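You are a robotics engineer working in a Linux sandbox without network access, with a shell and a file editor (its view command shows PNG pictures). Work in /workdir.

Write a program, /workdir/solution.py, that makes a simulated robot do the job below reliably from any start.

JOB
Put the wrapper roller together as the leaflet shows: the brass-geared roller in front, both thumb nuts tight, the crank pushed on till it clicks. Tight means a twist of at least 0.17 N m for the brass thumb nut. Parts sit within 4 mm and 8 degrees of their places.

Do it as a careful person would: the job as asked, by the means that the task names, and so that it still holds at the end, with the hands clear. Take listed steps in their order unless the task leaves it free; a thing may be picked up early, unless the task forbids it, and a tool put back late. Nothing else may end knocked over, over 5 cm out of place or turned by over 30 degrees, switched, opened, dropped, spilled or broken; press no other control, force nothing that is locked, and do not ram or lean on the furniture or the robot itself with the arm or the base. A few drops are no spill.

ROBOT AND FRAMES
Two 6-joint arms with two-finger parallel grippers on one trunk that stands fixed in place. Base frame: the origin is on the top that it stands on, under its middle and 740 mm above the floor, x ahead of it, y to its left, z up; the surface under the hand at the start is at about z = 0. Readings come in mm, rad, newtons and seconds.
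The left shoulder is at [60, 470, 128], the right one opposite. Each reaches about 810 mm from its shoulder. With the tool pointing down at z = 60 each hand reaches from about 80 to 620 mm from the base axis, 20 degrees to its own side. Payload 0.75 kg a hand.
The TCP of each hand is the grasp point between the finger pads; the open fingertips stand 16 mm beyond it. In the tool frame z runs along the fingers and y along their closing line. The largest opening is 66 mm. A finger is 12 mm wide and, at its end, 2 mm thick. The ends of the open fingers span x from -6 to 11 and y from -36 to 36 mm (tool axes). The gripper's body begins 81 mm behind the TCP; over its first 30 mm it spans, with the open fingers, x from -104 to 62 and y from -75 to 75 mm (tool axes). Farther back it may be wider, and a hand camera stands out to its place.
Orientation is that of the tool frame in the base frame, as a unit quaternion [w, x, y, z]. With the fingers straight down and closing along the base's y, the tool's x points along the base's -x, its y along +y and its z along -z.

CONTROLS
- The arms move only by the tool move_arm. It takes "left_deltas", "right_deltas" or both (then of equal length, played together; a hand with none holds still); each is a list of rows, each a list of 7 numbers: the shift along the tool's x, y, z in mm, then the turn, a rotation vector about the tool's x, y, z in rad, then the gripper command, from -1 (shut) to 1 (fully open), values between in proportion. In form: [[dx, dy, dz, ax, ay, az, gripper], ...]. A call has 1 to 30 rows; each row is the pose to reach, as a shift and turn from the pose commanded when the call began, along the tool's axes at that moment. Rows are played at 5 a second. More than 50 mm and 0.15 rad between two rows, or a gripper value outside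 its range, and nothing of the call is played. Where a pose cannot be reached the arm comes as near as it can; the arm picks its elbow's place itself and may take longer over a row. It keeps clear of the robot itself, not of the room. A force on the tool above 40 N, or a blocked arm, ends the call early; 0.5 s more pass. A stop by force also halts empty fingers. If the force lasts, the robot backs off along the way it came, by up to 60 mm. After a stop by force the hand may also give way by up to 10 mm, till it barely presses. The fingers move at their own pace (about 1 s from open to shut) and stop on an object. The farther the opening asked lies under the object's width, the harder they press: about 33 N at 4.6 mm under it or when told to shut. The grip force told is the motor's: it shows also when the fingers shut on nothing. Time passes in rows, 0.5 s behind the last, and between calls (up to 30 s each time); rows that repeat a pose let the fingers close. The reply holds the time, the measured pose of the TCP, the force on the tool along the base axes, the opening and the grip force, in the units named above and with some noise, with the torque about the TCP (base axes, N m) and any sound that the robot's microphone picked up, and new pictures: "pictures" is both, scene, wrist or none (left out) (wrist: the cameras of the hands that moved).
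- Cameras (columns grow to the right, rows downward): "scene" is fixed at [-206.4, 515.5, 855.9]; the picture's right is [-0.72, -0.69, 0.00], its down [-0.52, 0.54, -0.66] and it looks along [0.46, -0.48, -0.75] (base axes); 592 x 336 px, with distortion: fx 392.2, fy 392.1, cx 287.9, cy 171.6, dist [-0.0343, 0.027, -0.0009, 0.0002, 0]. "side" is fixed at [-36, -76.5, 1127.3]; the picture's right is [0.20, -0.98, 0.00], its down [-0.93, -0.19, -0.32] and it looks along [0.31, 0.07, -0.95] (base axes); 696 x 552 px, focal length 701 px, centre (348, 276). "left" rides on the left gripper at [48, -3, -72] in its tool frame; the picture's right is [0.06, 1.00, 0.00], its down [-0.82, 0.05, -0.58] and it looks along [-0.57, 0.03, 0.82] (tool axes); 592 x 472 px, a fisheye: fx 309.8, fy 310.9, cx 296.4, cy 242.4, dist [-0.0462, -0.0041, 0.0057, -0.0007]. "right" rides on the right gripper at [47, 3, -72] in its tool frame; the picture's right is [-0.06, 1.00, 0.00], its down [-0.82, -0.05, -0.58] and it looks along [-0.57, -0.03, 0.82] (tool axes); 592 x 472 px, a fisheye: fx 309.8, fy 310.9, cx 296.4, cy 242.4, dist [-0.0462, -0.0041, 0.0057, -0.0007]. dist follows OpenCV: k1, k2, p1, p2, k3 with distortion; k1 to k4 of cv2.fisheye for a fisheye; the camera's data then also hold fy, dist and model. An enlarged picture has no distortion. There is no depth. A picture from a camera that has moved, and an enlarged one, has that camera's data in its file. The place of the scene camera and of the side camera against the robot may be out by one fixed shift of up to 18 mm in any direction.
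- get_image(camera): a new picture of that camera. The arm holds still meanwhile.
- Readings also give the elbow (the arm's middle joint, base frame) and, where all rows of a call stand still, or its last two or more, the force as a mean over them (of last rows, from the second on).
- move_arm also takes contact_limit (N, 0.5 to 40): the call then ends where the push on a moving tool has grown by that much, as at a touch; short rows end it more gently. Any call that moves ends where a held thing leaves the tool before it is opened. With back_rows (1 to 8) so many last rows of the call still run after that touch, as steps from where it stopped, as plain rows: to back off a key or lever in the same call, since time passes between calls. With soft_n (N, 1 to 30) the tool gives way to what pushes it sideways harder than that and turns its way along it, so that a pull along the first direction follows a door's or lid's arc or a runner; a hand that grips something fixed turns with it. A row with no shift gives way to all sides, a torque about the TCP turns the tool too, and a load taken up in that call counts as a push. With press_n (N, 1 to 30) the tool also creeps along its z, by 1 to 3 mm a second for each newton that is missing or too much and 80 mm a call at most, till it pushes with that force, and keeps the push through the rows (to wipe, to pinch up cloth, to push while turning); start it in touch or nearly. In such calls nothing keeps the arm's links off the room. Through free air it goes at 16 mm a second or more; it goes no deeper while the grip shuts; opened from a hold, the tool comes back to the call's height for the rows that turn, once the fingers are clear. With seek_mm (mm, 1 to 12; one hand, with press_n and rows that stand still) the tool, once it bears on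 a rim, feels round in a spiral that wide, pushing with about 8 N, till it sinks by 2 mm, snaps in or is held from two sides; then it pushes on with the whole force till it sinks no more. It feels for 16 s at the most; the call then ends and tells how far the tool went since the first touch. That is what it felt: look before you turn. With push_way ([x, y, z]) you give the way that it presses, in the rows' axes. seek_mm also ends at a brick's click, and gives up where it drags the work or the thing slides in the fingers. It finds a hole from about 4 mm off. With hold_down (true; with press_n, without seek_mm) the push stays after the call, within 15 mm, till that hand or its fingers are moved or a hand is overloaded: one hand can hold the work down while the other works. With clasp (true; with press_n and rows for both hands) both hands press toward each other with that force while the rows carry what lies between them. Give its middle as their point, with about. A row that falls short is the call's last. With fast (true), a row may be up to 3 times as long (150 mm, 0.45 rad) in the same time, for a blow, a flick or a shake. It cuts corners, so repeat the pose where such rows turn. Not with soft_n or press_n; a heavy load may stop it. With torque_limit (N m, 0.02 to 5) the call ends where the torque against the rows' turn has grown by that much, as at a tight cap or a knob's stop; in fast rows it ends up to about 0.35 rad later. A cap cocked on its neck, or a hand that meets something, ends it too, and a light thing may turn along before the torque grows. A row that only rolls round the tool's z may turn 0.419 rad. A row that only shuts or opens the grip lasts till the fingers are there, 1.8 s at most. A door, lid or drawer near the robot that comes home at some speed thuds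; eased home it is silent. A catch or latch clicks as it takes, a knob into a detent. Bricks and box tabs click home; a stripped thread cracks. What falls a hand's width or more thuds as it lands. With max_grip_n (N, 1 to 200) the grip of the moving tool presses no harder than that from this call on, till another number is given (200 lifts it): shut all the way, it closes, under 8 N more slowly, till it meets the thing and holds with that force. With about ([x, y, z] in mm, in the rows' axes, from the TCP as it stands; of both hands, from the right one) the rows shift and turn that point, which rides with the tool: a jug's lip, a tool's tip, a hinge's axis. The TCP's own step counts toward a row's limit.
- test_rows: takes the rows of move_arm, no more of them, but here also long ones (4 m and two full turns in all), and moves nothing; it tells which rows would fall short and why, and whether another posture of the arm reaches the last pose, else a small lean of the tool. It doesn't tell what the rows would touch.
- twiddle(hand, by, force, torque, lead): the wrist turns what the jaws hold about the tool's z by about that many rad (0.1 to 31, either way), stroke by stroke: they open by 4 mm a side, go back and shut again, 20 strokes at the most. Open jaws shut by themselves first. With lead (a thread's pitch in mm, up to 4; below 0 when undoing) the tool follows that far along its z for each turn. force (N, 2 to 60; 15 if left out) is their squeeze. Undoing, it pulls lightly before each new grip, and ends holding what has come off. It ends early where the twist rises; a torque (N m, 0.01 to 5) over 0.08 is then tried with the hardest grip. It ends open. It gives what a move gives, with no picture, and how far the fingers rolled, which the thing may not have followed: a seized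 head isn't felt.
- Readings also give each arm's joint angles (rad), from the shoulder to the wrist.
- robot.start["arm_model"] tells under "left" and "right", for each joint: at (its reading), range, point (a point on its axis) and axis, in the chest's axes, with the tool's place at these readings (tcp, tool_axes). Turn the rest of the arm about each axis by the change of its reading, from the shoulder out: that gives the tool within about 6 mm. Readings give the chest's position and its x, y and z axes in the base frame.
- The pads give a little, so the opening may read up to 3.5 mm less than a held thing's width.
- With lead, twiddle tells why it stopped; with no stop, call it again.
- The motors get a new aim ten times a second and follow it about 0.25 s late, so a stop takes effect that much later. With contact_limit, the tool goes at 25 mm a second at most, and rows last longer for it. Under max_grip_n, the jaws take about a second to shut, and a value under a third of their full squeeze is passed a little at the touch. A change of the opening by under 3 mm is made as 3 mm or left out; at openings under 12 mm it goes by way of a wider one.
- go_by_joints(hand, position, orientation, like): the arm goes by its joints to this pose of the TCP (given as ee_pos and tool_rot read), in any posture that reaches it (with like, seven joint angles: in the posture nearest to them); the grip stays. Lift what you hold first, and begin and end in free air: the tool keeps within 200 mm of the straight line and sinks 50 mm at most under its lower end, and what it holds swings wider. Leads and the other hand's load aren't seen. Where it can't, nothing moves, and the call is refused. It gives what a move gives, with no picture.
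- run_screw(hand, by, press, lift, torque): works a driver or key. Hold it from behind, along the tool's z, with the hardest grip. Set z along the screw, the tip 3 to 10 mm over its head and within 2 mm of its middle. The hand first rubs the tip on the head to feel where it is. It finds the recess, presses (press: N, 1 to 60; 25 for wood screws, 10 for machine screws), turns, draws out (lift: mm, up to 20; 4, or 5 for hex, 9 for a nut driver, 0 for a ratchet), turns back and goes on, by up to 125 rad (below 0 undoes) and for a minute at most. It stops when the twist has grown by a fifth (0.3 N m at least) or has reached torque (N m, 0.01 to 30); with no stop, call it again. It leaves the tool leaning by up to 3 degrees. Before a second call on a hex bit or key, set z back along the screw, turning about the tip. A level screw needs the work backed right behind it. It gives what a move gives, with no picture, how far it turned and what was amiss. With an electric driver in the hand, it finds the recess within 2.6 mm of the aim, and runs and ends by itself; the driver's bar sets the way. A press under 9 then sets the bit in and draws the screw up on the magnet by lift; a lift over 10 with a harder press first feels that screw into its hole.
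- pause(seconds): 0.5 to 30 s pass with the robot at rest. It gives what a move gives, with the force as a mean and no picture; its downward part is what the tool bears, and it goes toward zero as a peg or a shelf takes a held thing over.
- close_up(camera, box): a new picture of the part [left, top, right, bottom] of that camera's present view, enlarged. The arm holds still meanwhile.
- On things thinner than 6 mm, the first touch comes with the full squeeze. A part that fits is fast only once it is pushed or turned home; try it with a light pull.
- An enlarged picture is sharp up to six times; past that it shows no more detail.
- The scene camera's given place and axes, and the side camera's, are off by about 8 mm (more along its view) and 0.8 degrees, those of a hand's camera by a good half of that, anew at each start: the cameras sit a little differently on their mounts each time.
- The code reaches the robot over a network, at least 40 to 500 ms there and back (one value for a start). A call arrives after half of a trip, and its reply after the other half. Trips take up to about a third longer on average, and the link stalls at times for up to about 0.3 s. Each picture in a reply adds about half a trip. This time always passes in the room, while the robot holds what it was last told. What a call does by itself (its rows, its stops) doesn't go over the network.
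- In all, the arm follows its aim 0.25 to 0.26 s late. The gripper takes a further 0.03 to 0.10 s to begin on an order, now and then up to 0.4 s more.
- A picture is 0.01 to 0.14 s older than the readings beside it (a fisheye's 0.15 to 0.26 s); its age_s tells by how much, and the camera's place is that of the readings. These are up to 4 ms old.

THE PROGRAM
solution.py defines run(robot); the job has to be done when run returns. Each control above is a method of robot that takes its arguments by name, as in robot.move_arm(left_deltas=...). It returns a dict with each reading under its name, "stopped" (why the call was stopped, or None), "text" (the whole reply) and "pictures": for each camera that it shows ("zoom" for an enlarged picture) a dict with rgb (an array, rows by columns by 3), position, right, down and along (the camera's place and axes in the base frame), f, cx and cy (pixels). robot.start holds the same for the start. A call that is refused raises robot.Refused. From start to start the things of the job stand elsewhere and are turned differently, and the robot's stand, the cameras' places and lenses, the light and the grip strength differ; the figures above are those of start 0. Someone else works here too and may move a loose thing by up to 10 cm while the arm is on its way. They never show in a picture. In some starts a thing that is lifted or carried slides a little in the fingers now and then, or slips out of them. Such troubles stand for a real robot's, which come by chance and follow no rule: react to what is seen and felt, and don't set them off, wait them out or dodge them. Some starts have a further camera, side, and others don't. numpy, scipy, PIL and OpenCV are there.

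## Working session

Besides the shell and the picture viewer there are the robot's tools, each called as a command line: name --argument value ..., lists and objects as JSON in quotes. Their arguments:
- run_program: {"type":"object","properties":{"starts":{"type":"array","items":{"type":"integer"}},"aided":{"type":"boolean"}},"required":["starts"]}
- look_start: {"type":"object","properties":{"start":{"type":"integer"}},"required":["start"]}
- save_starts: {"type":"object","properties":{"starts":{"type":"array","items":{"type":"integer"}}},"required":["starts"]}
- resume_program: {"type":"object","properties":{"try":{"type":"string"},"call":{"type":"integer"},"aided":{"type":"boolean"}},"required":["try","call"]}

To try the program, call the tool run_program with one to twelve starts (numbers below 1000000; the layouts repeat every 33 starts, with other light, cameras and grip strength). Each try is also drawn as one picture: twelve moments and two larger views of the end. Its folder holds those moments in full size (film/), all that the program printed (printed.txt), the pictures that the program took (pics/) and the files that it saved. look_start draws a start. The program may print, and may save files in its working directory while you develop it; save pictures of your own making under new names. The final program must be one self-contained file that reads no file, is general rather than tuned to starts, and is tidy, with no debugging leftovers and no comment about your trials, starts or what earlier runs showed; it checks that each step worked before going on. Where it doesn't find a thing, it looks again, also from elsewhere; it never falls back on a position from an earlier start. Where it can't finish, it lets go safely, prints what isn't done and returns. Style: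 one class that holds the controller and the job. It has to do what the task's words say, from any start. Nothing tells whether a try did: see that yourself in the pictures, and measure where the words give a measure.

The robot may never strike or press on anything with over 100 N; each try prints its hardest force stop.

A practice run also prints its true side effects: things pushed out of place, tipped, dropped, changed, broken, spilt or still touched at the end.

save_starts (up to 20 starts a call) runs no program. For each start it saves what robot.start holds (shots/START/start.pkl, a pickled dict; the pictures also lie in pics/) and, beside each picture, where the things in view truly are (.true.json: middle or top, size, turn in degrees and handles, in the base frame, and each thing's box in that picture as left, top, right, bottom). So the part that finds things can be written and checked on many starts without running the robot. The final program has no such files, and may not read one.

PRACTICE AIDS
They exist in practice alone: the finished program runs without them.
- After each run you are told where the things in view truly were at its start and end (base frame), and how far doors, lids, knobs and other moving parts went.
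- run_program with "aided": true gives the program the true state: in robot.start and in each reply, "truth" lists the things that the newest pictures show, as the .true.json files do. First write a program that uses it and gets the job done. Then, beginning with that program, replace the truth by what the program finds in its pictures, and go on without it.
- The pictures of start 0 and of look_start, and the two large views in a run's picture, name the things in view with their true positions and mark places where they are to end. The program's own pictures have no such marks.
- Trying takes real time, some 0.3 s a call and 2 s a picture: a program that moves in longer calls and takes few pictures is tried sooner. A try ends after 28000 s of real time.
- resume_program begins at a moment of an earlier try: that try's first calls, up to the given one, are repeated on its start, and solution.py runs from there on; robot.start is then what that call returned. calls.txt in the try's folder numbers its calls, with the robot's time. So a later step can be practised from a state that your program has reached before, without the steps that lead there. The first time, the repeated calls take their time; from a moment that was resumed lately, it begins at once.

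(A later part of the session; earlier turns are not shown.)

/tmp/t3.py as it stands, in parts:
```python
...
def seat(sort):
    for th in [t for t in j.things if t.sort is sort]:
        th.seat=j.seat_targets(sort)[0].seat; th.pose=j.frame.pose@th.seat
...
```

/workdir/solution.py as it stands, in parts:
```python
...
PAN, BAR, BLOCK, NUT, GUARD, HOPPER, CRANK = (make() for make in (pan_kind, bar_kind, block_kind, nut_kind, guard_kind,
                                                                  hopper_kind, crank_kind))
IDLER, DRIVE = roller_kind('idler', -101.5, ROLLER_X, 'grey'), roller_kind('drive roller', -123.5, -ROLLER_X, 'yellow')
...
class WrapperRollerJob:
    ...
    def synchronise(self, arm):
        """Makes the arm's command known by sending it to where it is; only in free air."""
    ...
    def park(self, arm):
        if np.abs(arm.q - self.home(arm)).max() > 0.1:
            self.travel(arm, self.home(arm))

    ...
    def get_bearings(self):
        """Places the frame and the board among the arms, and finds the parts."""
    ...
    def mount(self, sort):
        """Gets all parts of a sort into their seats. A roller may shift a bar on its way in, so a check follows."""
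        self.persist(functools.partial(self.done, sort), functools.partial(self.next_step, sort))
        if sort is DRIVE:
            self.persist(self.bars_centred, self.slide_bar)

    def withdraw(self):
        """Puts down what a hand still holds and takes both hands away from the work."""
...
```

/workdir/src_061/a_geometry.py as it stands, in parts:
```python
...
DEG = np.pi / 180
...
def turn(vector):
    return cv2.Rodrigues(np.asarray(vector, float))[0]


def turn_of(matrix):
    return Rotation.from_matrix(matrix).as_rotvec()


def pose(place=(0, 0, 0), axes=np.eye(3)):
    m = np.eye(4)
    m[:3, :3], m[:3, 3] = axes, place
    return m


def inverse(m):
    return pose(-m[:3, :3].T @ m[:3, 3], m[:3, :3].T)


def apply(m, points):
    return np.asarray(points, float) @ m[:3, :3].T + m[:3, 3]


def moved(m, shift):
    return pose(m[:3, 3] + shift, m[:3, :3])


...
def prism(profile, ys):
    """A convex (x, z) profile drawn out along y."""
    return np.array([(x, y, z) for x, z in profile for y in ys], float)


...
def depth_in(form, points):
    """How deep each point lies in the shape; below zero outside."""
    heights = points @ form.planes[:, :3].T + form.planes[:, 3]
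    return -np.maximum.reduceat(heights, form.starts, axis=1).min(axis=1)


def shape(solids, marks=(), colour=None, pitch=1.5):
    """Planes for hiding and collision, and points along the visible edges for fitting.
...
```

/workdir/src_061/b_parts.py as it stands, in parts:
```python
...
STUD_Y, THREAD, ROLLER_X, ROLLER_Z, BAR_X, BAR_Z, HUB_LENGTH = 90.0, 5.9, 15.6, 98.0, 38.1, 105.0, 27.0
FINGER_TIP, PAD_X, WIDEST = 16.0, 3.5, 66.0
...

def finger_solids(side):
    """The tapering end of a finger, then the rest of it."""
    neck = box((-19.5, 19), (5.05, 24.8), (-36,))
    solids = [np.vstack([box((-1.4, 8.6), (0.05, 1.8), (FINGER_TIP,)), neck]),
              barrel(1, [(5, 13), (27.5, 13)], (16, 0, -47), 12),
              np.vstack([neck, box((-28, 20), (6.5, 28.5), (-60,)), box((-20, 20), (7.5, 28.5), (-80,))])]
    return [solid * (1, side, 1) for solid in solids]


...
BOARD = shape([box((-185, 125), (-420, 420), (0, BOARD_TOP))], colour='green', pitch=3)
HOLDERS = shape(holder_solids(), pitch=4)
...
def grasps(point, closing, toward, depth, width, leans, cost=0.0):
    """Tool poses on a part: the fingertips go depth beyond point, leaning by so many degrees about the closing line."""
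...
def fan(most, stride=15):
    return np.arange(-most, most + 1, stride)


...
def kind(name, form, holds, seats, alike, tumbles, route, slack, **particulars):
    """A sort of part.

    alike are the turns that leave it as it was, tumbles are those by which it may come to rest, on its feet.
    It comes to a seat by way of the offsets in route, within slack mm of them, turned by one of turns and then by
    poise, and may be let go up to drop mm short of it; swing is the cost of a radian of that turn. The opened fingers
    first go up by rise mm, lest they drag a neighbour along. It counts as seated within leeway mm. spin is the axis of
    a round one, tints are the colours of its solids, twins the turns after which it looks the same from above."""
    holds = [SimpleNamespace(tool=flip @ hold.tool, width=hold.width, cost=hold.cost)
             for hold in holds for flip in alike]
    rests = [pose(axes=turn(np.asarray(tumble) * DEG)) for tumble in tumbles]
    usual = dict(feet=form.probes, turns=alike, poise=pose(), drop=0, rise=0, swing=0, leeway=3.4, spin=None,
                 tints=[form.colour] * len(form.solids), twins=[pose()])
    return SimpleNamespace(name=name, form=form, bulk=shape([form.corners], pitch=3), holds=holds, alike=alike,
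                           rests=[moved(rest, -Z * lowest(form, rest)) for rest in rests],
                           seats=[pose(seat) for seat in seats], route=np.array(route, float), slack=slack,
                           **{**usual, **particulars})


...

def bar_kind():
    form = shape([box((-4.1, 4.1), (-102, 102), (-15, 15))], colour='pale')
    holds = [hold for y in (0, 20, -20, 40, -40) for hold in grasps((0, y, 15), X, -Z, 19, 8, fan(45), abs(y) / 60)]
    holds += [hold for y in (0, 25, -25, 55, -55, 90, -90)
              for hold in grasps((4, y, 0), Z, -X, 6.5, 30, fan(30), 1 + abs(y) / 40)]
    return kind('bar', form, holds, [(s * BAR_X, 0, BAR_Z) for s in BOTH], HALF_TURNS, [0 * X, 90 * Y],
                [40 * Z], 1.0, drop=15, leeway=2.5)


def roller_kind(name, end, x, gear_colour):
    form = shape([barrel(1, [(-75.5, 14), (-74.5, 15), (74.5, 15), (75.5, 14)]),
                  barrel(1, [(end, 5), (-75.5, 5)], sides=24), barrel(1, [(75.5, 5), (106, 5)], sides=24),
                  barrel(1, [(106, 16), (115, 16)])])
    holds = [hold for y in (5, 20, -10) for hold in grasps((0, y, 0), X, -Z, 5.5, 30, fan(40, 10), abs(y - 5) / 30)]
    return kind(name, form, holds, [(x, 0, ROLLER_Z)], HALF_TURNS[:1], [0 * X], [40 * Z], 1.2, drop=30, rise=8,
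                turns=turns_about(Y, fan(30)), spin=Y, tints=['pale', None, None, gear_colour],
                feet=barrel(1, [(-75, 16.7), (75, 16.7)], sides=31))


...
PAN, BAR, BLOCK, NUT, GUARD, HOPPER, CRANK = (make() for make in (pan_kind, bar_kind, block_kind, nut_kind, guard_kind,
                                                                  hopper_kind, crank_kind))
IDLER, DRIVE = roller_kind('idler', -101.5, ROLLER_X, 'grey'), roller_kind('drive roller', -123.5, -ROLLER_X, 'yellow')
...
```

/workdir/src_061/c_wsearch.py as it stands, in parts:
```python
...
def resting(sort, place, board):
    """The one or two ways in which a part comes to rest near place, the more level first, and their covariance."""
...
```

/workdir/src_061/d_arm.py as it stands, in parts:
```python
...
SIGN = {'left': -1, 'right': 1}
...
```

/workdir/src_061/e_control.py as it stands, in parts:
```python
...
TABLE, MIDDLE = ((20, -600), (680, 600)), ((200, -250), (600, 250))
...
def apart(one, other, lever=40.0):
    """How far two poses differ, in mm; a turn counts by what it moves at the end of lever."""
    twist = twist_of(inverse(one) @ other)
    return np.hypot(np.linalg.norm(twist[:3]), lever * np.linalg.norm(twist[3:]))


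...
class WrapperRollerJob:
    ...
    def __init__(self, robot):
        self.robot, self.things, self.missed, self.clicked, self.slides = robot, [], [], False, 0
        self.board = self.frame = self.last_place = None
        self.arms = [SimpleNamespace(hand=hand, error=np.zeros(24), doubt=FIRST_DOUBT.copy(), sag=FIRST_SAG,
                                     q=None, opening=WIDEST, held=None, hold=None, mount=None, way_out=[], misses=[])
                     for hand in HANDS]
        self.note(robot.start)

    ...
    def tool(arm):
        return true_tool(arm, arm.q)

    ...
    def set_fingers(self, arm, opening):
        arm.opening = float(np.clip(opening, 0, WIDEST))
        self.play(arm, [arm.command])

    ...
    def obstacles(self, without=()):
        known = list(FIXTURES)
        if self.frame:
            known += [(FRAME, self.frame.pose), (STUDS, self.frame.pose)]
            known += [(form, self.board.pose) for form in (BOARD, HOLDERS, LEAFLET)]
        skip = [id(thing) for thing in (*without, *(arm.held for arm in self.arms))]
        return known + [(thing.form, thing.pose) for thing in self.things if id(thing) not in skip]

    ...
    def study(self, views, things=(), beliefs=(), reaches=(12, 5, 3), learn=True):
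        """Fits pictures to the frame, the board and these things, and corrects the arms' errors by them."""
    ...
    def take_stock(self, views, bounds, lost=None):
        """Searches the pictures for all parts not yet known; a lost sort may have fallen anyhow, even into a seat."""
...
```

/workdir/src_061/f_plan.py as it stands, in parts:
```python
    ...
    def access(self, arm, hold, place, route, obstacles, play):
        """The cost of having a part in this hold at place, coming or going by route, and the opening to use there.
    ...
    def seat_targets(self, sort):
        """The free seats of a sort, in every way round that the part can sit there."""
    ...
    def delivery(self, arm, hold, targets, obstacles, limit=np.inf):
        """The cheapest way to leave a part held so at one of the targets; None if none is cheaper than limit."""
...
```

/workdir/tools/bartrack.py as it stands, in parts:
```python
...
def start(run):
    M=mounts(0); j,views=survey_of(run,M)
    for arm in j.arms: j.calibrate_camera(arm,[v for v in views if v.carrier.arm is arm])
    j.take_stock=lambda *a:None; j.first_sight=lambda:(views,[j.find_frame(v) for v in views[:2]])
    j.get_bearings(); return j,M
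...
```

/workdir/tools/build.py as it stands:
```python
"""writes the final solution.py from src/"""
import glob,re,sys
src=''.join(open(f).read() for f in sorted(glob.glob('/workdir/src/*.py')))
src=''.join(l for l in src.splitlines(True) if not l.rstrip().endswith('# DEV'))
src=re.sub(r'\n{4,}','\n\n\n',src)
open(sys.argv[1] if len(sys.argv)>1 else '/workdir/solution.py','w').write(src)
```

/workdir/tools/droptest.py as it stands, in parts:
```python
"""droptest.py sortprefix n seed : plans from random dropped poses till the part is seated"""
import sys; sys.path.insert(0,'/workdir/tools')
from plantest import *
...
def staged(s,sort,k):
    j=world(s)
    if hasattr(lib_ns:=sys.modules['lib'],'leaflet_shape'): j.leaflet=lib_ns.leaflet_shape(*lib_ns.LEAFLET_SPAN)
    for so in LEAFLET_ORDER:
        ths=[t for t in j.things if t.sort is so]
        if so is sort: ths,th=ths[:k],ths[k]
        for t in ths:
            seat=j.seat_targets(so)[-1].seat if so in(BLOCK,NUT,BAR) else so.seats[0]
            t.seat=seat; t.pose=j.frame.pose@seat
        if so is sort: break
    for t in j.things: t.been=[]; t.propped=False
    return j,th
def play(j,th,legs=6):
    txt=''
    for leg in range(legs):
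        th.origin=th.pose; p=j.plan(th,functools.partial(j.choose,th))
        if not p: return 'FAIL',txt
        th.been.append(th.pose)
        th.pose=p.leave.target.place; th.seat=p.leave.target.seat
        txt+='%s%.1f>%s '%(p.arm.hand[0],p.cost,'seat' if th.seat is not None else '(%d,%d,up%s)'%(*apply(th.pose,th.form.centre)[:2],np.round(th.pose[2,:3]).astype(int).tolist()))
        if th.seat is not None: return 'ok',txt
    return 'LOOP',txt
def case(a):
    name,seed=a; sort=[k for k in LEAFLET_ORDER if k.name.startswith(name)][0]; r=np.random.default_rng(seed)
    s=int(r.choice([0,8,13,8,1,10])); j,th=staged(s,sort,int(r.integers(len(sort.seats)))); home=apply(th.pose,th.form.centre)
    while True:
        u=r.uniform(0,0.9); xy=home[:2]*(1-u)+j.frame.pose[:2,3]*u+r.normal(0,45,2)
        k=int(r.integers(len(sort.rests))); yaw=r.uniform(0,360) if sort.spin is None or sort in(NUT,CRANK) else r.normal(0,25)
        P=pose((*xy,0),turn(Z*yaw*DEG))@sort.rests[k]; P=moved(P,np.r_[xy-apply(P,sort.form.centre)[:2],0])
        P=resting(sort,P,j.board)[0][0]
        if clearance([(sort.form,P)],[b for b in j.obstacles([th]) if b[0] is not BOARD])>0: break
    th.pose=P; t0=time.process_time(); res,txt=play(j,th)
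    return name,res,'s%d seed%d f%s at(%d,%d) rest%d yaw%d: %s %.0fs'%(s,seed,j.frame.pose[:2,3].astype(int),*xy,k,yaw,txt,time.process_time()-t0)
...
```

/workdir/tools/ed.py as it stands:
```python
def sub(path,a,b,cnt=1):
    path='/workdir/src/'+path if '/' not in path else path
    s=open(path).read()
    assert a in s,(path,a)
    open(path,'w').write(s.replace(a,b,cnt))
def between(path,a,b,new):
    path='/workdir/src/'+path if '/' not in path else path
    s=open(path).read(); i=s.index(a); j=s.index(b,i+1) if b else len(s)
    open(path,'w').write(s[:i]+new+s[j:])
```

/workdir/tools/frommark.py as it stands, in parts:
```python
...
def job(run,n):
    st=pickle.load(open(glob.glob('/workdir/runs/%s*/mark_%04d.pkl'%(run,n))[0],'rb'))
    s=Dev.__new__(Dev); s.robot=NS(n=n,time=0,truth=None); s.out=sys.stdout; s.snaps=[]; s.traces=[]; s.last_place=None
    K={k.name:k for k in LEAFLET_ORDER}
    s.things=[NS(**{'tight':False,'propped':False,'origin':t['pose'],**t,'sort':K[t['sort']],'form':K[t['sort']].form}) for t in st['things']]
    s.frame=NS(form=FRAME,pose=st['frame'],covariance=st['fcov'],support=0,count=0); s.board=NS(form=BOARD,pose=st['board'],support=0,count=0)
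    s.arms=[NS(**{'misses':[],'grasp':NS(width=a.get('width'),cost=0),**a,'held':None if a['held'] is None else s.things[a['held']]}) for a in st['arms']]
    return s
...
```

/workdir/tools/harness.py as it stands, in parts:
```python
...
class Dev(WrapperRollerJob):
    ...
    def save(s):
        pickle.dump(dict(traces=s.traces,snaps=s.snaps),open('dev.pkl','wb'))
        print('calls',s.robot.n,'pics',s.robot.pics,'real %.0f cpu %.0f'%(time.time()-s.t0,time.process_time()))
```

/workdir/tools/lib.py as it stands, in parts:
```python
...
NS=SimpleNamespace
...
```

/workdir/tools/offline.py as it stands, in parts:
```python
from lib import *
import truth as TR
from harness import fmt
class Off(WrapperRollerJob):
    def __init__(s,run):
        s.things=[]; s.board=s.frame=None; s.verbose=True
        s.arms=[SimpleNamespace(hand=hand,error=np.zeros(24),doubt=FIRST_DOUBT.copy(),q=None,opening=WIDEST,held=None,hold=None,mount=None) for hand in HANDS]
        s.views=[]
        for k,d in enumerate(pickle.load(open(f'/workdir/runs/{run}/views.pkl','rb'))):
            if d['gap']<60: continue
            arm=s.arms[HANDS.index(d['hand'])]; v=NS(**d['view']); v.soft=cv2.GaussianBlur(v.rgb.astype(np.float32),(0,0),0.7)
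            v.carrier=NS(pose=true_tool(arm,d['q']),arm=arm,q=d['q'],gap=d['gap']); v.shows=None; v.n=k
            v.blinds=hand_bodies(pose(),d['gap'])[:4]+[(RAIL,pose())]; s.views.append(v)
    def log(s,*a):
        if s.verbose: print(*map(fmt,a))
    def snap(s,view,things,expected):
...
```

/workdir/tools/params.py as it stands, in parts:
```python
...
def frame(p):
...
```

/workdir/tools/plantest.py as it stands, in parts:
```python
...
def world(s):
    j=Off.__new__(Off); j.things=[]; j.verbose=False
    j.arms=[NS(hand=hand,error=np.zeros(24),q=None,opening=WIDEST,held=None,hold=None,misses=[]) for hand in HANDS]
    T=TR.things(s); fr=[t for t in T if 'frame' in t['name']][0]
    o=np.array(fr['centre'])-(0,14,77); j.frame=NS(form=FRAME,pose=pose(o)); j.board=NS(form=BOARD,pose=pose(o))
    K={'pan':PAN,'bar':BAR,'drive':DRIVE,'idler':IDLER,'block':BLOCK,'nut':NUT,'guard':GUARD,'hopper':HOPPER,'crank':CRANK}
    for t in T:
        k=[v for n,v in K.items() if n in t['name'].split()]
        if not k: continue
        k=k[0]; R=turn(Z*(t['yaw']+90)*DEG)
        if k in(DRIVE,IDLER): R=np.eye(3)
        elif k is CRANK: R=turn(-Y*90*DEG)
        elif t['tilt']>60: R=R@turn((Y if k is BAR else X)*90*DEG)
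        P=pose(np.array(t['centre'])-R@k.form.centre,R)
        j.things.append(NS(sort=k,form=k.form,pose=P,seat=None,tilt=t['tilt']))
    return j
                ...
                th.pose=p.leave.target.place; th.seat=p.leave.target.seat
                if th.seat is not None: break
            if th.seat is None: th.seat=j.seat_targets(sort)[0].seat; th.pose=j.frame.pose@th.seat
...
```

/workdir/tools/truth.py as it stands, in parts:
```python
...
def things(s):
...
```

```bash
cd /workdir && cat tools/ed.py | head -20; cat src/f_plan.py | sed -n 36,130p; grep -n "LEAFLET\b" src/*.py; grep -n "def mount" -A8 src/g_handle.py; grep -n "target.seat is None:" -B3 -A4 src/g_handle.py; sed -n 160,192p solution.py
```

```text
def sub(path,a,b,cnt=1):
    path='/workdir/src/'+path if '/' not in path else path
    s=open(path).read()
    assert a in s,(path,a)
    open(path,'w').write(s.replace(a,b,cnt))
def between(path,a,b,new):
    path='/workdir/src/'+path if '/' not in path else path
    s=open(path).read(); i=s.index(a); j=s.index(b,i+1) if b else len(s)
    open(path,'w').write(s[:i]+new+s[j:])
        taken = [thing.seat[:3, 3] for thing in self.things if thing.seat is not None]
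        route = sort.route @ self.frame.pose[:3, :3].T
        return [SimpleNamespace(seat=seat @ flip, place=self.frame.pose @ seat @ flip @ sort.poise, route=route,
                                drop=sort.drop, cost=rank / 2 + sort.swing * np.linalg.norm(turn_of(flip[:3, :3])),
                                leads_on=lambda: True)
                for rank, seat in enumerate(sort.seats) for flip in sort.turns
                if all(np.linalg.norm(seat[:3, 3] - other) > 12 for other in taken)]

    def delivery(self, arm, hold, targets, obstacles, limit=np.inf):
        """The cheapest way to leave a part held so at one of the targets; None if none is cheaper than limit."""
        best = None
        for target in (target for target in targets if target.seat is None or hold.cost < INTERIM):
            way = -unit(target.route[-1])
            for drop in range(0, target.drop + 1, 3):
                if target.cost + drop / 12 >= limit:
                    break
                cost, opening = self.access(arm, hold, moved(target.place, -way * drop), target.route + way * drop,
                                            obstacles, (14, 8, 5))
                if cost + target.cost + drop / 12 < limit and target.leads_on():
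                    limit = cost + target.cost + drop / 12
                    best = SimpleNamespace(target=target, drop=drop, opening=opening, cost=limit)
        return best

    def spot_targets(self, thing, obstacles, go_on=True):
        """Free places for a part before the frame or beside where it lay; with go_on, those from which a hand could
        take it on to a seat."""
        def can_take(place, options):
            return not go_on or any(self.access(arm, hold, place, [LIFT * Z], obstacles, (24, 16))[0] < 3
                                    for _, arm, hold in options)

        sort, seats, targets = thing.sort, self.seat_targets(thing.sort) * go_on, []
        onward = [(arm, hold, self.delivery(arm, hold, seats, obstacles)) for arm in self.arms for hold in sort.holds]
        onward = [(arm, hold, hold.cost + leave.cost) for arm, hold, leave in onward if leave]
        others = [body for body in obstacles if body[0] is not BOARD]
        places = [self.board.pose @ pose((x, y, 0), turn(Z * yaw * DEG)) @ rest
                  for (x, y), rest, yaw in itertools.product(SPOTS, sort.rests, range(0, 360, 30))]
        places += [resting(sort, moved(thing.origin, 35 * way), self.board)[0][0] for way in (X, -X, Y, -Y)]
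        for place in places:
            under = ground(self.board, apply(place, sort.form.corners))
            place = moved(place, Z * (under.max() - lowest(sort.form, place)))
            room = clearance([(sort.bulk, place)], others, 30)
            if under.min() < under.max() or room < 10:
                continue
            options = []
            for arm, hold, cost in onward:
                tool = place @ hold.tool
                q = readings_for(arm, tool @ pose(-Z * BACK)) if tool[2, 2] < -0.5 else None
                options += [] if q is None else [(cost + strain(q), arm, hold)]
            options.sort(key=lambda option: option[0])
            if options or not go_on:
                leads_on = functools.cache(functools.partial(can_take, place, options[:3]))
                cost = sum(option[0] for option in options[:1]) + (30 - room) / 10
                targets.append(SimpleNamespace(seat=None, place=place, route=np.array([20 * Z]), drop=0,
                                               leads_on=leads_on, cost=cost))
        return sorted(targets, key=lambda target: target.cost)

    def choose(self, thing, targets, obstacles):
        """The best hand and hold for taking a part to one of the targets; None if there is none."""
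        best, limit = None, np.inf
        for hold, arm in itertools.product(sorted(thing.sort.holds, key=lambda one: one.cost), self.arms):
            if hold.cost >= limit:
                break
            cost, opening = self.access(arm, hold, thing.pose, [LIFT * Z], obstacles, (24, 16, 10))
            leave = self.delivery(arm, hold, targets, obstacles, limit - hold.cost - cost) if opening else None
            if leave:
                limit = hold.cost + cost + leave.cost
                best = SimpleNamespace(arm=arm, hold=hold, opening=opening, leave=leave, cost=limit)
        return best

    def plan(self, thing, choose, may_mount=True):
        """What choose makes of a part's seats, or, if that is too awkward, of the places from which it can go on,
        or else of any free place."""
        obstacles = self.obstacles([thing])
        direct = choose(self.seat_targets(thing.sort), obstacles) if may_mount else None
        if direct and direct.cost < 10:
            return direct
        options = [option for option in (direct, choose(self.spot_targets(thing, obstacles), obstacles)) if option]
        if not options:
            return choose(self.spot_targets(thing, obstacles, False), obstacles)
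        return min(options, key=lambda option: option.cost - 2 * (option is direct))
src/b_parts.py:49:LEAFLET = shape([prism([(123, 0), (330, 0), (240, 270), (205, 270)], (-230, 290))], pitch=15)
src/e_control.py:232:            known += [(form, self.board.pose) for form in (BOARD, HOLDERS, LEAFLET)]
src/e_control.py:409:        return [self.frame, SimpleNamespace(form=LEAFLET, pose=self.board.pose)]
574:    def mount(self, sort):
575-        """Gets all parts of a sort into their seats. A roller may shift a bar on its way in, so a check follows."""
576-        self.persist(functools.partial(self.done, sort), functools.partial(self.next_step, sort))
577-        if sort is DRIVE:
578-            self.persist(self.bars_centred, self.slide_bar)
579-
580-    def withdraw(self):
581-        """Puts down what a hand still holds and takes both hands away from the work."""
582-        for arm in self.arms * 2:
297-        self.frame.covariance = self.frame.covariance + FRAME_DOUBT * (target.seat is not None)
298-        self.release(arm, leave.opening, thing.sort is PAN and target.seat is not None)
299-        self.set_fingers(arm, WIDEST)
300:        if target.seat is None:
301-            if not self.inspect(thing, self.arms if watched else [arm]):
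302-                self.forget(thing)
303-        elif thing.sort is CRANK:
304-            thing.seat = target.seat
    leave = np.minimum.reduceat(np.where(slope >= 0, reach, np.inf), form.starts, axis=1)
    distance = np.full(len(rays), np.inf)
    distance[near] = np.where((enter < leave) & (enter > 0), enter, np.inf).min(axis=1, initial=np.inf)
    return distance


def clearance(bodies, others, enough=20.0):
    """The least gap between two lists of (shape, pose) pairs, counted up to enough; below zero where they overlap."""
    least = enough
    if not others:
        return least
    places = np.array([there for _, there in others])
    lows, highs = np.array([other.low for other, _ in others]), np.array([other.high for other, _ in others])
    for form, place in bodies:
        centres = np.einsum('ni,nij->nj', apply(place, form.centre) - places[:, :3, 3], places[:, :3, :3])
        gaps = np.linalg.norm(centres - np.clip(centres, lows, highs), axis=1) - form.radius
        for k in np.flatnonzero(gaps < least):
            other, seen = others[k][0], inverse(places[k]) @ place
            for source, solid, shift in ((form, other, seen), (other, form, inverse(seen))):
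                points = apply(shift, source.probes)
                points = points[np.all((points > solid.low - least) & (points < solid.high + least), axis=1)]
                if len(points):
                    least = min(least, -depth_in(solid, points).max())
            if least < -8:
                return least
    return least


def lowest(form, place):
    return apply(place, form.corners)[:, 2].min()


# ---------------------------------------------------------------- the frame, the board and the hand (mm)
```

```bash
cd /workdir && cat > /tmp/e1.py <<'EOF'
import sys; sys.path.insert(0,'/workdir/tools')
from ed import *
sub('f_plan.py','''        return [SimpleNamespace(seat=seat @ flip, place=self.frame.pose @ seat @ flip @ sort.poise, route=route,
''','''        return [SimpleNamespace(seat=seat @ flip, places=[self.frame.pose @ seat @ flip @ sort.poise], route=route,
''')
sub('f_plan.py','''        """The cheapest way to leave a part held so at one of the targets; None if none is cheaper than limit."""
''','''        """The cheapest way to leave a part held so at one of the targets; None if none is cheaper than limit.

        Of a target's places, which differ only by the part's symmetry, that with the most upright hand is taken."""
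''')
sub('f_plan.py','''                cost, opening = self.access(arm, hold, moved(target.place, -way * drop), target.route + way * drop,
                                            obstacles, (14, 8, 5))
                if cost + target.cost + drop / 12 < limit and target.leads_on():
                    limit = cost + target.cost + drop / 12
                    best = SimpleNamespace(target=target, drop=drop, opening=opening, cost=limit)
''','''                place = min(target.places, key=lambda one: round(one[2, :3] @ hold.tool[:3, 2], 1))
                cost, opening = self.access(arm, hold, moved(place, -way * drop), target.route + way * drop, obstacles,
                                            (14, 8, 5))
                if cost + target.cost + drop / 12 < limit and target.leads_on():
                    limit = cost + target.cost + drop / 12
                    best = SimpleNamespace(target=SimpleNamespace(**vars(target), place=place), drop=drop,
                                           opening=opening, cost=limit)
''')
sub('f_plan.py','''        take it on to a seat."""
''','''        take it on to a seat. Ways of lying that have not helped so far cost more."""
''')
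sub('f_plan.py','''        others = [body for body in obstacles if body[0] is not BOARD]
''','''        others = [body for body in obstacles if body[0] is not BOARD]
        tried = self.laid_down + [thing.origin] * (0 if go_on else 3)
''')
sub('f_plan.py','''                cost = sum(option[0] for option in options[:1]) + (30 - room) / 10
                targets.append(SimpleNamespace(seat=None, place=place, route=np.array([20 * Z]), drop=0,
''','''                alike = [place @ flip for flip in sort.alike]
                cost = sum(option[0] for option in options[:1]) + (30 - room) / 10
                cost += sum(1 + 2 * any(apart(one, old) < 45 for one in alike) for old in tried
                            if any(one[2, :3] @ old[2, :3] > 0.9 for one in alike))
                targets.append(SimpleNamespace(seat=None, places=alike, route=np.array([20 * Z]), drop=0,
''')
sub('g_handle.py','''        self.set_fingers(arm, WIDEST)
        if target.seat is None:
''','''        self.set_fingers(arm, WIDEST)
        self.laid_down = [*self.laid_down, target.place] if target.seat is None else []
        if target.seat is None:
''')
sub('e_control.py','''        self.board = self.frame = self.last_place = None
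''','''        self.board = self.frame = self.last_place = None
        self.leaflet, self.laid_down = LEAFLET, []
''')
sub('b_parts.py','''LEAFLET = shape([prism([(123, 0), (330, 0), (240, 270), (205, 270)], (-230, 290))], pitch=15)
''','''# The leaflet stands somewhere within LEAFLET, behind the board; wherever that is, it fills LEAFLET_CORE.
LEAFLET, LEAFLET_CORE = leaflet_shape((-230, 290)), leaflet_shape((-140, 195), 6)
''')
sub('b_parts.py','''def finger_solids(side):''','''def leaflet_shape(ends, set_back=0):
    return shape([prism([(114 + set_back, -30), (340, -30), (240, 270), (205 + set_back, 270)], ends)], pitch=15)


def finger_solids(side):''')
sub('e_control.py','(BOARD, HOLDERS, LEAFLET)]','(BOARD, HOLDERS, self.leaflet)]')
sub('e_control.py','SimpleNamespace(form=LEAFLET, pose=self.board.pose)','SimpleNamespace(form=self.leaflet, pose=self.board.pose)')
EOF
python3 /tmp/e1.py && grep -n "def locate" -B8 -A24 src/g_handle.py; grep -n "def take_stock" -A16 src/e_control.py; grep -n "\.place\b" src/*.py; grep -n "def depth_in" -A5 src/a_geometry.py; grep -n "origin" src/*.py | grep thing
```

```text
89-        self.last_place = apply(thing.pose, thing.form.centre)
90-
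91-    def look_round(self, arm, point):
92-        """Two pictures of the table round a point, from different sides, as far as they are in reach."""
93-        x, y = point - SHOULDER[arm.hand][:2]
94-        views = [self.overlook(arm, point, np.arctan2(y, x) / DEG + turned) for turned in (-35, 35)]
95-        return [view for view in views if view]
96-
97:    def locate(self, sort):
98-        """Looks for a part of a sort that isn't known: with one hand and then both where it last was, then all over."""
99-        rounds = [(functools.partial(self.survey, turned), TABLE) for turned in (0, 25, -25)]
100-        if self.last_place is not None:
101-            middle, self.last_place = self.last_place[:2], None
102-            rounds[:0] = [(functools.partial(self.look_round, arm, middle), (middle - 190, middle + 190))
103-                          for arm in self.arms[::1 if middle[1] > 0 else -1]]
104-        views, known = [], sum(thing.sort is sort for thing in self.things)
105-        for take_pictures, bounds in rounds:
106-            new = take_pictures()
107-            for view in new:
108-                self.study([view], reaches=(20, 10, 5, 3))
109-            views = new + views[:2]
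110-            if new:
111-                self.take_stock(views, bounds, sort)
112-            if sum(thing.sort is sort for thing in self.things) > known:
113-                return
114-        raise LookupError(f'no {sort.name} was found')
115-
116-    # ------------------------------------------------------------ handling a part
117-
118-    def hover(self, arm, tool, thing):
119-        """The farthest of some poses behind a tool pose that is in reach and clear."""
120-        obstacles = self.obstacles([thing])
121-        for back in (55, 42):
508:    def take_stock(self, views, bounds, lost=None):
509-        """Searches the pictures for all parts not yet known; a lost sort may have fallen anyhow, even into a seat."""
510-        area = search_area(views, self.board, *bounds, self.fixed_screens() + self.things)
511-        for sort in SEARCH_ORDER:
512-            missing = len(sort.seats) - sum(thing.sort is sort for thing in self.things)
513-            for thing in self.search(area, sort, missing, sort is lost) if missing else ():
514-                if sort is NUT and lost is NUT:
515-                    self.sort_out_nut(views, thing)
516-                if any(seated(sort, self.frame.pose @ target.seat, thing.pose) for target in self.seat_targets(sort)):
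517-                    thing.seat = inverse(self.frame.pose) @ thing.pose
518-                self.things.append(thing)
src/g_handle.py:135:        self.log('PLAN', thing.sort.name, thing.pose, plan.arm.hand, plan.cost, 'open', plan.opening, 'to', plan.leave.target.place, plan.leave.drop, plan.leave.opening)  # DEV
src/g_handle.py:171:        place = target.place if target.seat is None else self.frame.pose @ target.seat @ arm.held.sort.poise
src/g_handle.py:273:        self.log('DELIVER', thing.sort.name, arm.hand, leave.cost, 'to', target.place, leave.drop, leave.opening)  # DEV
src/g_handle.py:300:        self.laid_down = [*self.laid_down, target.place] if target.seat is None else []
96:def depth_in(form, points):
97-    """How deep each point lies in the shape; below zero outside."""
98-    heights = points @ form.planes[:, :3].T + form.planes[:, 3]
99-    return -np.maximum.reduceat(heights, form.starts, axis=1).min(axis=1)
100-
101-
src/f_plan.py:74:        tried = self.laid_down + [thing.origin] * (0 if go_on else 3)
src/f_plan.py:77:        places += [resting(sort, moved(thing.origin, 35 * way), self.board)[0][0] for way in (X, -X, Y, -Y)]
src/g_handle.py:129:        thing.origin = thing.pose
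src/g_handle.py:142:        self.log('  seen', twist_of(inverse(thing.origin) @ thing.pose))  # DEV
src/g_handle.py:143:        if apart(thing.origin, thing.pose) > 7:
```

```bash
cd /workdir && cat > /tmp/e2.py <<'EOF'
import sys; sys.path.insert(0,'/workdir/tools')
from ed import *
between('g_handle.py','    def locate(self, sort):','    # ------------------------------------------------------------ handling a part','''    def trim_leaflet(self):
        """The leaflet's ends don't reach to where parts are seen to lie."""
        points = np.vstack([apply(inverse(self.board.pose) @ thing.pose, thing.form.probes) for thing in self.things])
        ys = points[depth_in(self.leaflet, points) > 11, 1]
        self.leaflet = leaflet_shape((max([self.leaflet.low[1], *ys[ys < LEAFLET_CORE.low[1]]]),
                                      min([self.leaflet.high[1], *ys[ys > LEAFLET_CORE.high[1]]])))

    def locate(self, sort):
        """Looks for a part of a sort that isn't known: with one hand and then both where it last was, then all over,
        and only then close by the leaflet, whose drawings might be taken for parts."""
        def round_at(arm, middle, hidden):
            return functools.partial(self.look_round, arm, middle), (middle - 190, middle + 190), hidden

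        views, known, leaflet = [], sum(thing.sort is sort for thing in self.things), self.leaflet
        rounds = [(functools.partial(self.survey, turned), TABLE, leaflet) for turned in (0, 25, -25)]
        rounds[1:1] = [round_at(arm, apply(self.board.pose, (115, -SIGN[arm.hand] * 200, 0))[:2], LEAFLET_CORE)
                       for arm in self.arms]
        if self.last_place is not None:
            middle, self.last_place = self.last_place[:2], None
            rounds[:0] = [round_at(arm, middle, leaflet) for arm in self.arms[::1 if middle[1] > 0 else -1]]
        for take_pictures, bounds, hidden in rounds:
            new = take_pictures()
            for view in new:
                self.study([view], reaches=(20, 10, 5, 3))
            views = new + views[:2]
            if new:
                self.leaflet = hidden
                self.take_stock(views, bounds, sort)
                self.leaflet = leaflet
            if sum(thing.sort is sort for thing in self.things) > known:
                self.trim_leaflet()
                return
        raise LookupError(f'no {sort.name} was found')

''')
sub('b_parts.py','''    return kind(name, form, holds, [(x, 0, ROLLER_Z)]''','''    holds += [hold for roll in (turn(Y * 25 * DEG), turn(-Y * 25 * DEG))
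              for hold in grasps(5 * Y, roll @ X, roll @ -Z, 5.5, 30, fan(40, 20), 2)]
    return kind(name, form, holds, [(x, 0, ROLLER_Z)]''')
sub('/workdir/tools/plantest.py',"j.things=[]; j.verbose=False","j.things=[]; j.verbose=False; j.leaflet=LEAFLET; j.laid_down=[]")
sub('/workdir/tools/plantest.py',"if th.seat is not None: break","j.laid_down=[*j.laid_down,th.pose] if th.seat is None else []\n                if th.seat is not None: break")
sub('/workdir/tools/droptest.py',"    if hasattr(lib_ns:=sys.modules['lib'],'leaflet_shape'): j.leaflet=lib_ns.leaflet_shape(*lib_ns.LEAFLET_SPAN)\n","")
sub('/workdir/tools/droptest.py',"        th.been.append(th.pose)\n","        j.laid_down=[*j.laid_down,p.leave.target.place]\n")
sub('/workdir/tools/frommark.py',"s.last_place=None","s.last_place=None; s.leaflet=LEAFLET; s.laid_down=[]; s.missed=[]")
sub('/workdir/tools/offline.py',"s.verbose=True","s.verbose=True; s.leaflet=LEAFLET; s.laid_down=[]")
EOF
python3 /tmp/e2.py && cat > /tmp/b470.py <<'EOF'
import sys; sys.path.insert(0,'/workdir/tools')
from droptest import *
j,th=staged(8,BLOCK,1)
P=pose((230,51,0),turn(Z*60*DEG))@BLOCK.rests[2]; th.pose=resting(BLOCK,P,j.board)[0][0]; t0=time.time()
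print(play(j,th,4),time.time()-t0)
j,th=staged(6,DRIVE,0); th.pose=pose((555,280,19),turn(Z*-7*DEG))@pose(-DRIVE.form.centre); j.trim_leaflet(); print(j.leaflet.low,j.leaflet.high); t0=time.time()
print(play(j,th,4),time.time()-t0)
EOF
export OMP_NUM_THREADS=1; python3 /tmp/b470.py; timeout 560 python3 tools/droptest.py block 40 0
```

```text
('ok', 'l9.2>(212,-7,up[0, -1, 0]) l4.1>seat ') 4.929192781448364
[ 114. -230.  -30.] [340.   207.57 270.  ]
('ok', 'l3.2>seat ') 4.257364988327026
block FAIL s10 seed18 f[415 -50] at(337,109) rest2 yaw225:  6s
block FAIL s0 seed34 f[415   0] at(504,47) rest0 yaw283:  6s
{'block': '38/40'}
```

```bash
cd /workdir && export OMP_NUM_THREADS=1 && (python3 tools/droptest.py nut,bar,pan,idler,drive,hopper,guard,crank 24 100 > /tmp/sweep1.txt 2>&1; echo finished >> /tmp/sweep1.txt); cat /tmp/sweep1.txt | cut -c1-200
```

```text
Still running in the background as job /tmp/bash_jobs.1000/1794efeb3c3a (pid 20505).
```

```bash
cd /workdir; ls /tmp/bash_jobs.1000/1794efeb3c3a; pgrep -fa droptest | head; cut -c1-200 /tmp/sweep1.txt
```

```text
pid
stderr
stdout
waiter
nut FAIL s0 seed107 f[415   0] at(329,0) rest1 yaw27:  8s
bar FAIL s8 seed101 f[365 -50] at(399,-253) rest0 yaw121:  47s
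bar FAIL s8 seed103 f[365 -50] at(389,-177) rest0 yaw103:  62s
bar LOOP s1 seed100 f[415   0] at(412,-151) rest1 yaw277: r9.0>(280,100,up[-1, 0, 0]) l9.8>(310,50,up[-1, 0, 0]) l12.1>(280,100,up[-1, 0, 0]) l13.1>(310,0,up[-1, 0, 0]) l16.6>(310,50,up[-1, 0, 0]) l17
bar LOOP s8 seed105 f[365 -50] at(411,-235) rest1 yaw323: r8.5>(230,50,up[-1, 0, 0]) r6.9>(125,0,up[-1, 0, 0]) r7.9>(125,50,up[-1, 0, 0]) l9.8>(200,0,up[-1, 0, 0]) r11.9>(200,50,up[-1, 0, 0]) l12.9>(1
bar FAIL s8 seed109 f[365 -50] at(451,-58) rest0 yaw2:  51s
bar LOOP s0 seed107 f[415   0] at(587,-296) rest1 yaw256: r9.4>(175,0,up[-1, 0, 0]) l8.7>(175,100,up[-1, 0, 0]) l9.7>(175,-50,up[-1, 0, 0]) l11.3>(175,50,up[-1, 0, 0]) l14.3>(175,100,up[-1, 0, 0]) l14
```

```bash
cd /workdir && kill -- -$(cat /tmp/bash_jobs.1000/1794efeb3c3a/pid); export OMP_NUM_THREADS=1; cat > /tmp/bar.py <<'EOF'
import sys; sys.path.insert(0,'/workdir/tools')
from droptest import *
import collections
for s,k in ((0,0),(0,1),(8,0),(8,1)):
    j,th=staged(s,BAR,k); th.pose=resting(BAR,pose((300,-250,0),turn(Z*80*DEG))@BAR.rests[1],j.board)[0][0]; th.origin=th.pose
    obs=j.obstacles([th]); seats=j.seat_targets(BAR)
    for arm in j.arms:
        r=[(h,j.delivery(arm,h,seats,obs)) for h in BAR.holds if h.width>20]
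        r=sorted([(round(float(h.cost+l.cost),1),round(float(h.tool[1,3])),round(float(l.target.seat[0,3]))) for h,l in r if l])
        print(s,k,arm.hand,len(r),r[:5])
EOF
(python3 /tmp/bar.py &  python3 tools/plantest.py 0 25; wait)
```

```text
0 [415   0] pan:l0.3/0d3 | bar:r0.8/30 | bar:r7.9/0 r2.8/90 | idle:l1.8/30d21 | driv:l3.3/33d30 | bloc:l0.0/0 | bloc:r0.5/0 | nut:r0.8/0 | nut:l3.0/40 | guar:r3.2/0 l3.2/3d12 | hopp:r0.0/40 | cran:r2.4/50 46s
25 [415 -50] pan:l2.0/20d3 | bar:r3.1/90 | bar:r0.5/15 | idle:l2.3/31d24 | driv:l3.5/42d30 | bloc:r1.7/0 | bloc:l0.4/15 | nut:r0.6/0 | nut:r3.0/40 | guar:r3.2/0 l3.2/3d12 | hopp:r0.0/40 | cran:r2.2/48 15s
0 0 left 200 [(1.0, -3, 38), (1.0, -3, 38), (1.0, -3, 38), (1.0, -3, 38), (1.0, 3, 38)]
0 0 right 192 [(1.0, -3, 38), (1.0, -3, 38), (1.0, -3, 38), (1.0, -3, 38), (1.0, 3, 38)]
0 1 left 0 []
0 1 right 0 []
8 0 left 200 [(1.0, -3, 38), (1.0, -3, 38), (1.0, -3, 38), (1.0, -3, 38), (1.0, 3, 38)]
8 0 right 192 [(1.0, -3, 38), (1.0, -3, 38), (1.0, -3, 38), (1.0, -3, 38), (1.0, 3, 38)]
8 1 left 0 []
8 1 right 0 []
```

```bash
cd /workdir && grep -n "^BOTH" src/*.py; cat > /tmp/e3.py <<'EOF'
import sys; sys.path.insert(0,'/workdir/tools')
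from ed import *
sub('f_plan.py','''                                drop=sort.drop, cost=rank / 2 + sort.swing * np.linalg.norm(turn_of(flip[:3, :3])),
                                leads_on=lambda: True)
''','''                                cost=sort.order * rank + sort.swing * np.linalg.norm(turn_of(flip[:3, :3])),
                                drop=sort.drop, leads_on=lambda: True)
''')
sub('f_plan.py','''                for rank, seat in enumerate(sort.seats) for flip in sort.turns
                if all(np.linalg.norm(seat[:3, 3] - other) > 12 for other in taken)]
''','''                for rank, seat in enumerate(free) for flip in sort.turns]
''')
sub('f_plan.py','''        route = sort.route @ self.frame.pose[:3, :3].T
''','''        free = [seat for seat in sort.seats if all(np.linalg.norm(seat[:3, 3] - other) > 12 for other in taken)]
        route = sort.route @ self.frame.pose[:3, :3].T
''')
sub('b_parts.py','''    a round one, tints are the colours of its solids, twins the turns after which it looks the same from above."""''',
'''    a round one, tints are the colours of its solids, twins the turns after which it looks the same from above. order
    is the cost of passing over a free seat."""''')
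sub('b_parts.py','''twins=[pose()])''','''twins=[pose()], order=0.5)''')
sub('b_parts.py','''drop=15, leeway=2.5)''','''drop=15, leeway=2.5, order=5)''')
sub('b_parts.py','''def bar_kind():
''','''def bar_kind():
    """A bar that lay flat comes in with a level hand, which a bar in front would stop, so the rear seat is first."""
''')
sub('/workdir/tools/droptest.py',"seat=j.seat_targets(so)[-1].seat if so in(BLOCK,NUT,BAR) else so.seats[0]","seat=j.seat_targets(so)[-1].seat if so in(BLOCK,NUT) else j.seat_targets(so)[0].seat if so is BAR else so.seats[0]")
sub('/workdir/tools/droptest.py',"k=int(r.integers(len(sort.rests)));","k=int(r.integers(len(sort.rests))) if sort is not BAR else 1;")
sub('/workdir/tools/droptest.py',"legs=6","legs=4")
EOF
python3 /tmp/e3.py && export OMP_NUM_THREADS=1 && python3 tools/droptest.py bar,pan,idler,drive,hopper,guard,crank 20 100 > /tmp/sweep2.txt 2>&1; cut -c1-200 /tmp/sweep2.txt
```

```text
src/b_parts.py:8:BOTH = (1, -1)
idler FAIL s1 seed104 f[415   0] at(514,81) rest0 yaw-7:  14s
idler FAIL s8 seed105 f[365 -50] at(454,-20) rest0 yaw-5:  17s
drive FAIL s1 seed100 f[415   0] at(513,60) rest0 yaw6:  16s
drive FAIL s8 seed105 f[365 -50] at(462,-22) rest0 yaw-5:  18s
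drive FAIL s8 seed113 f[365 -50] at(466,24) rest0 yaw5:  18s
guard FAIL s1 seed100 f[415   0] at(454,-165) rest4 yaw147:  2s
guard FAIL s8 seed109 f[365 -50] at(321,-213) rest2 yaw359:  2s
guard FAIL s8 seed116 f[365 -50] at(368,-180) rest4 yaw180:  2s
guard FAIL s13 seed119 f[415 -50] at(376,-258) rest2 yaw241:  2s
crank FAIL s0 seed108 f[415   0] at(499,-190) rest2 yaw86:  2s
crank FAIL s8 seed116 f[365 -50] at(380,-236) rest2 yaw180:  2s
{'bar': '20/20', 'pan': '20/20', 'idler': '18/20', 'drive': '17/20', 'hopper': '20/20', 'guard': '16/20', 'crank': '18/20'}
```

```bash
cd /workdir && python3 tools/build.py && cp solution.py final_064.py && awk 'length>120' solution.py | wc -l && grep -c "DEV" solution.py; python3 -m pyflakes solution.py 2>&1 | head; python3 -c "import solution" && diff final_061.py solution.py | grep -c '^[<>]'; export OMP_NUM_THREADS=1; nohup python3 tools/plantest.py $(seq 0 32) > /tmp/plan_all.txt 2>&1 &
```

```text
0
0
python3.13: No module named pyflakes
80
```

run_program --starts '[468,470]'

```text
start 468: the program ran to its end; ended at 1290 s after 797 calls; force stops 0; side effects: none; picture: runs/064_start468/film.png
truly, at the start (base frame, mm): steel flour pan middle [267.0, 343.0, 18.0], turned 145.0 degrees; white wiper bar middle [490.0, -397.0, 23.0], turned 83.0 degrees; drive roller middle [490.0, 281.0, 25.0], turned 0.0 degrees; blue bearing block middle [127.0, -63.0, 15.0], turned -2.0 degrees; white wiper bar middle [557.0, -356.0, 15.0], turned 96.0 degrees; idler roller middle [420.0, 292.0, 25.0], turned 0.0 degrees; blue bearing block middle [266.0, 113.0, 23.0], turned 25.0 degrees; yellow hopper middle [213.0, -334.0, 26.0], turned -116.0 degrees; grey gear guard middle [375.0, -195.0, 58.0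], turned -90.0 degrees; brass thumb nut middle [274.0, -109.0, 17.0], turned -139.0 degrees; brass thumb nut middle [275.0, -155.0, 17.0], turned -90.0 degrees; crank middle [400.0, -317.0, 19.0], turned 0.0 degrees; delivery label middle [295.0, -650.0, 75.0], turned -90.0 degrees; label feeder middle [321.0, -650.0, 38.0], turned -90.0 degrees; red roller frame middle [415.0, 14.0, 77.0], turned -90.0 degrees; green drying board middle [385.0, 0.0, 11.0], turned -90.0 degrees
truly, at the end (base frame, mm): steel flour pan middle [413.0, -1.0, 31.0], turned -90.0 degrees; white wiper bar middle [452.0, 0.0, 105.0], turned 90.0 degrees; drive roller middle [399.0, -2.0, 98.0], turned 0.0 degrees; blue bearing block middle [414.0, 90.0, 118.0], turned -90.0 degrees; white wiper bar middle [376.0, 0.0, 105.0], turned -90.0 degrees; idler roller middle [431.0, 5.0, 98.0], turned 180.0 degrees; blue bearing block middle [415.0, -90.0, 119.0], turned -90.0 degrees; yellow hopper middle [415.0, -2.0, 136.0], turned -90.0 degrees; grey gear guard middle [414.0, 115.0, 71.0], turned -90.0 degrees; brass thumb nut middle [415.0, 90.0, 142.0], turned -151.0 degrees; brass thumb nut middle [415.0, -90.0, 142.0], turned -110.0 degrees; crank middle [399.0, -144.0, 70.0], turned 178.0 degrees; delivery label middle [295.0, -650.0, 75.0], turned -90.0 degrees; label feeder middle [321.0, -650.0, 38.0], turned -90.0 degrees; prawn dumpling pack middle [125.0, -665.0, 20.0], turned -87.0 degrees; chicken dumpling pack middle [25.0, -665.0, 20.0], turned -87.0 degrees
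Mishap: the right arm was stopped: stopped in row 6 (right hand): the held thing left the tool; the commanded pose is now the measured one
Mishap: the left hand was pushed aside
Mishap: the left hand was pushed aside
The wrapper roller is put together.

start 470: the program ran to its end; ended at 1505 s after 911 calls; force stops 0; side effects: none; picture: runs/064_start470/film.png
truly, at the start (base frame, mm): steel flour pan middle [216.0, 292.0, 18.0], turned -172.0 degrees; white wiper bar middle [465.0, -340.0, 23.0], turned -90.0 degrees; drive roller middle [440.0, 231.0, 25.0], turned 0.0 degrees; blue bearing block middle [139.0, -155.0, 15.0], turned 73.0 degrees; white wiper bar middle [420.0, -340.0, 23.0], turned -90.0 degrees; idler roller middle [370.0, 242.0, 25.0], turned 0.0 degrees; blue bearing block middle [128.0, -232.0, 15.0], turned 129.0 degrees; yellow hopper middle [212.0, -401.0, 30.0], turned -68.0 degrees; grey gear guard middle [325.0, -245.0, 58.0], turned -90.0 degrees; brass thumb nut middle [225.0, -135.0, 17.0], turned -90.0 degrees; brass thumb nut middle [225.0, -205.0, 17.0], turned -90.0 degrees; crank middle [350.0, -367.0, 19.0], turned 0.0 degrees; red roller frame middle [365.0, -36.0, 77.0], turned -90.0 degrees; green drying board middle [335.0, -50.0, 11.0], turned -90.0 degrees; delivery label middle [245.0, -700.0, 75.0], turned -90.0 degrees; label feeder middle [271.0, -700.0, 38.0], turned -90.0 degrees
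truly, at the end (base frame, mm): steel flour pan middle [364.0, -52.0, 31.0], turned -90.0 degrees; white wiper bar middle [403.0, -52.0, 105.0], turned 90.0 degrees; drive roller middle [349.0, -53.0, 98.0], turned 0.0 degrees; blue bearing block middle [365.0, -140.0, 118.0], turned -90.0 degrees; white wiper bar middle [327.0, -50.0, 105.0], turned -90.0 degrees; idler roller middle [380.0, -44.0, 98.0], turned -180.0 degrees; blue bearing block middle [365.0, 40.0, 118.0], turned -91.0 degrees; yellow hopper middle [366.0, -50.0, 134.0], turned 90.0 degrees; grey gear guard middle [366.0, 64.0, 71.0], turned -90.0 degrees; brass thumb nut middle [365.0, -140.0, 142.0], turned -36.0 degrees; brass thumb nut middle [365.0, 40.0, 142.0], turned 85.0 degrees; crank middle [349.0, -194.0, 70.0], turned 2.0 degrees; delivery label middle [245.0, -700.0, 75.0], turned -90.0 degrees; label feeder middle [271.0, -700.0, 38.0], turned -90.0 degrees; prawn dumpling pack middle [75.0, -715.0, 20.0], turned -87.0 degrees
Mishap: the bar is not in its seat
Mishap: the bar is not in its seat
Mishap: the idler is not where it was
Mishap: the right arm was stopped: stopped in row 7 (right hand): the held thing left the tool; the commanded pose is now the measured one
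The wrapper roller is put together.
```

```bash
cd /workdir; grep -c . /tmp/plan_all.txt; grep -c FAIL /tmp/plan_all.txt; tail -2 runs/063_start470/calls.txt; tail -1 runs/063_start468/calls.txt; cat > tools/main_stuck.py <<'EOF'
import sys; sys.path.insert(0,'/workdir/tools')
from harness import *
def run(robot):
    s=Dev(robot); block=robot.start['time_s']>1000
    try:
        for arm in s.arms: s.synchronise(arm)
        for arm in s.arms: s.park(arm)
        stock=s.take_stock
        def first(views,bounds,lost=None):
            done=[(PAN,0),(BAR,0),(BAR,1),(IDLER,0)]+[(DRIVE,0),(BLOCK,1)]*block
            for sort,k in done: s.things.append(NS(sort=sort,form=sort.form,pose=s.frame.pose@sort.seats[k],seat=sort.seats[k],tight=False,propped=False))
            s.take_stock=stock; stock(views,bounds,lost)
        s.take_stock=first
        s.get_bearings()
        s.mount(BLOCK if block else DRIVE)
    except Exception: print(traceback.format_exc()[-600:])
    s.withdraw(); s.save()
EOF
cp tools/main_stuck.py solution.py
```

```text
33
0
865 1357.4 s move_arm
866 1361.1 s move_arm
315 568.9 s move_arm
```

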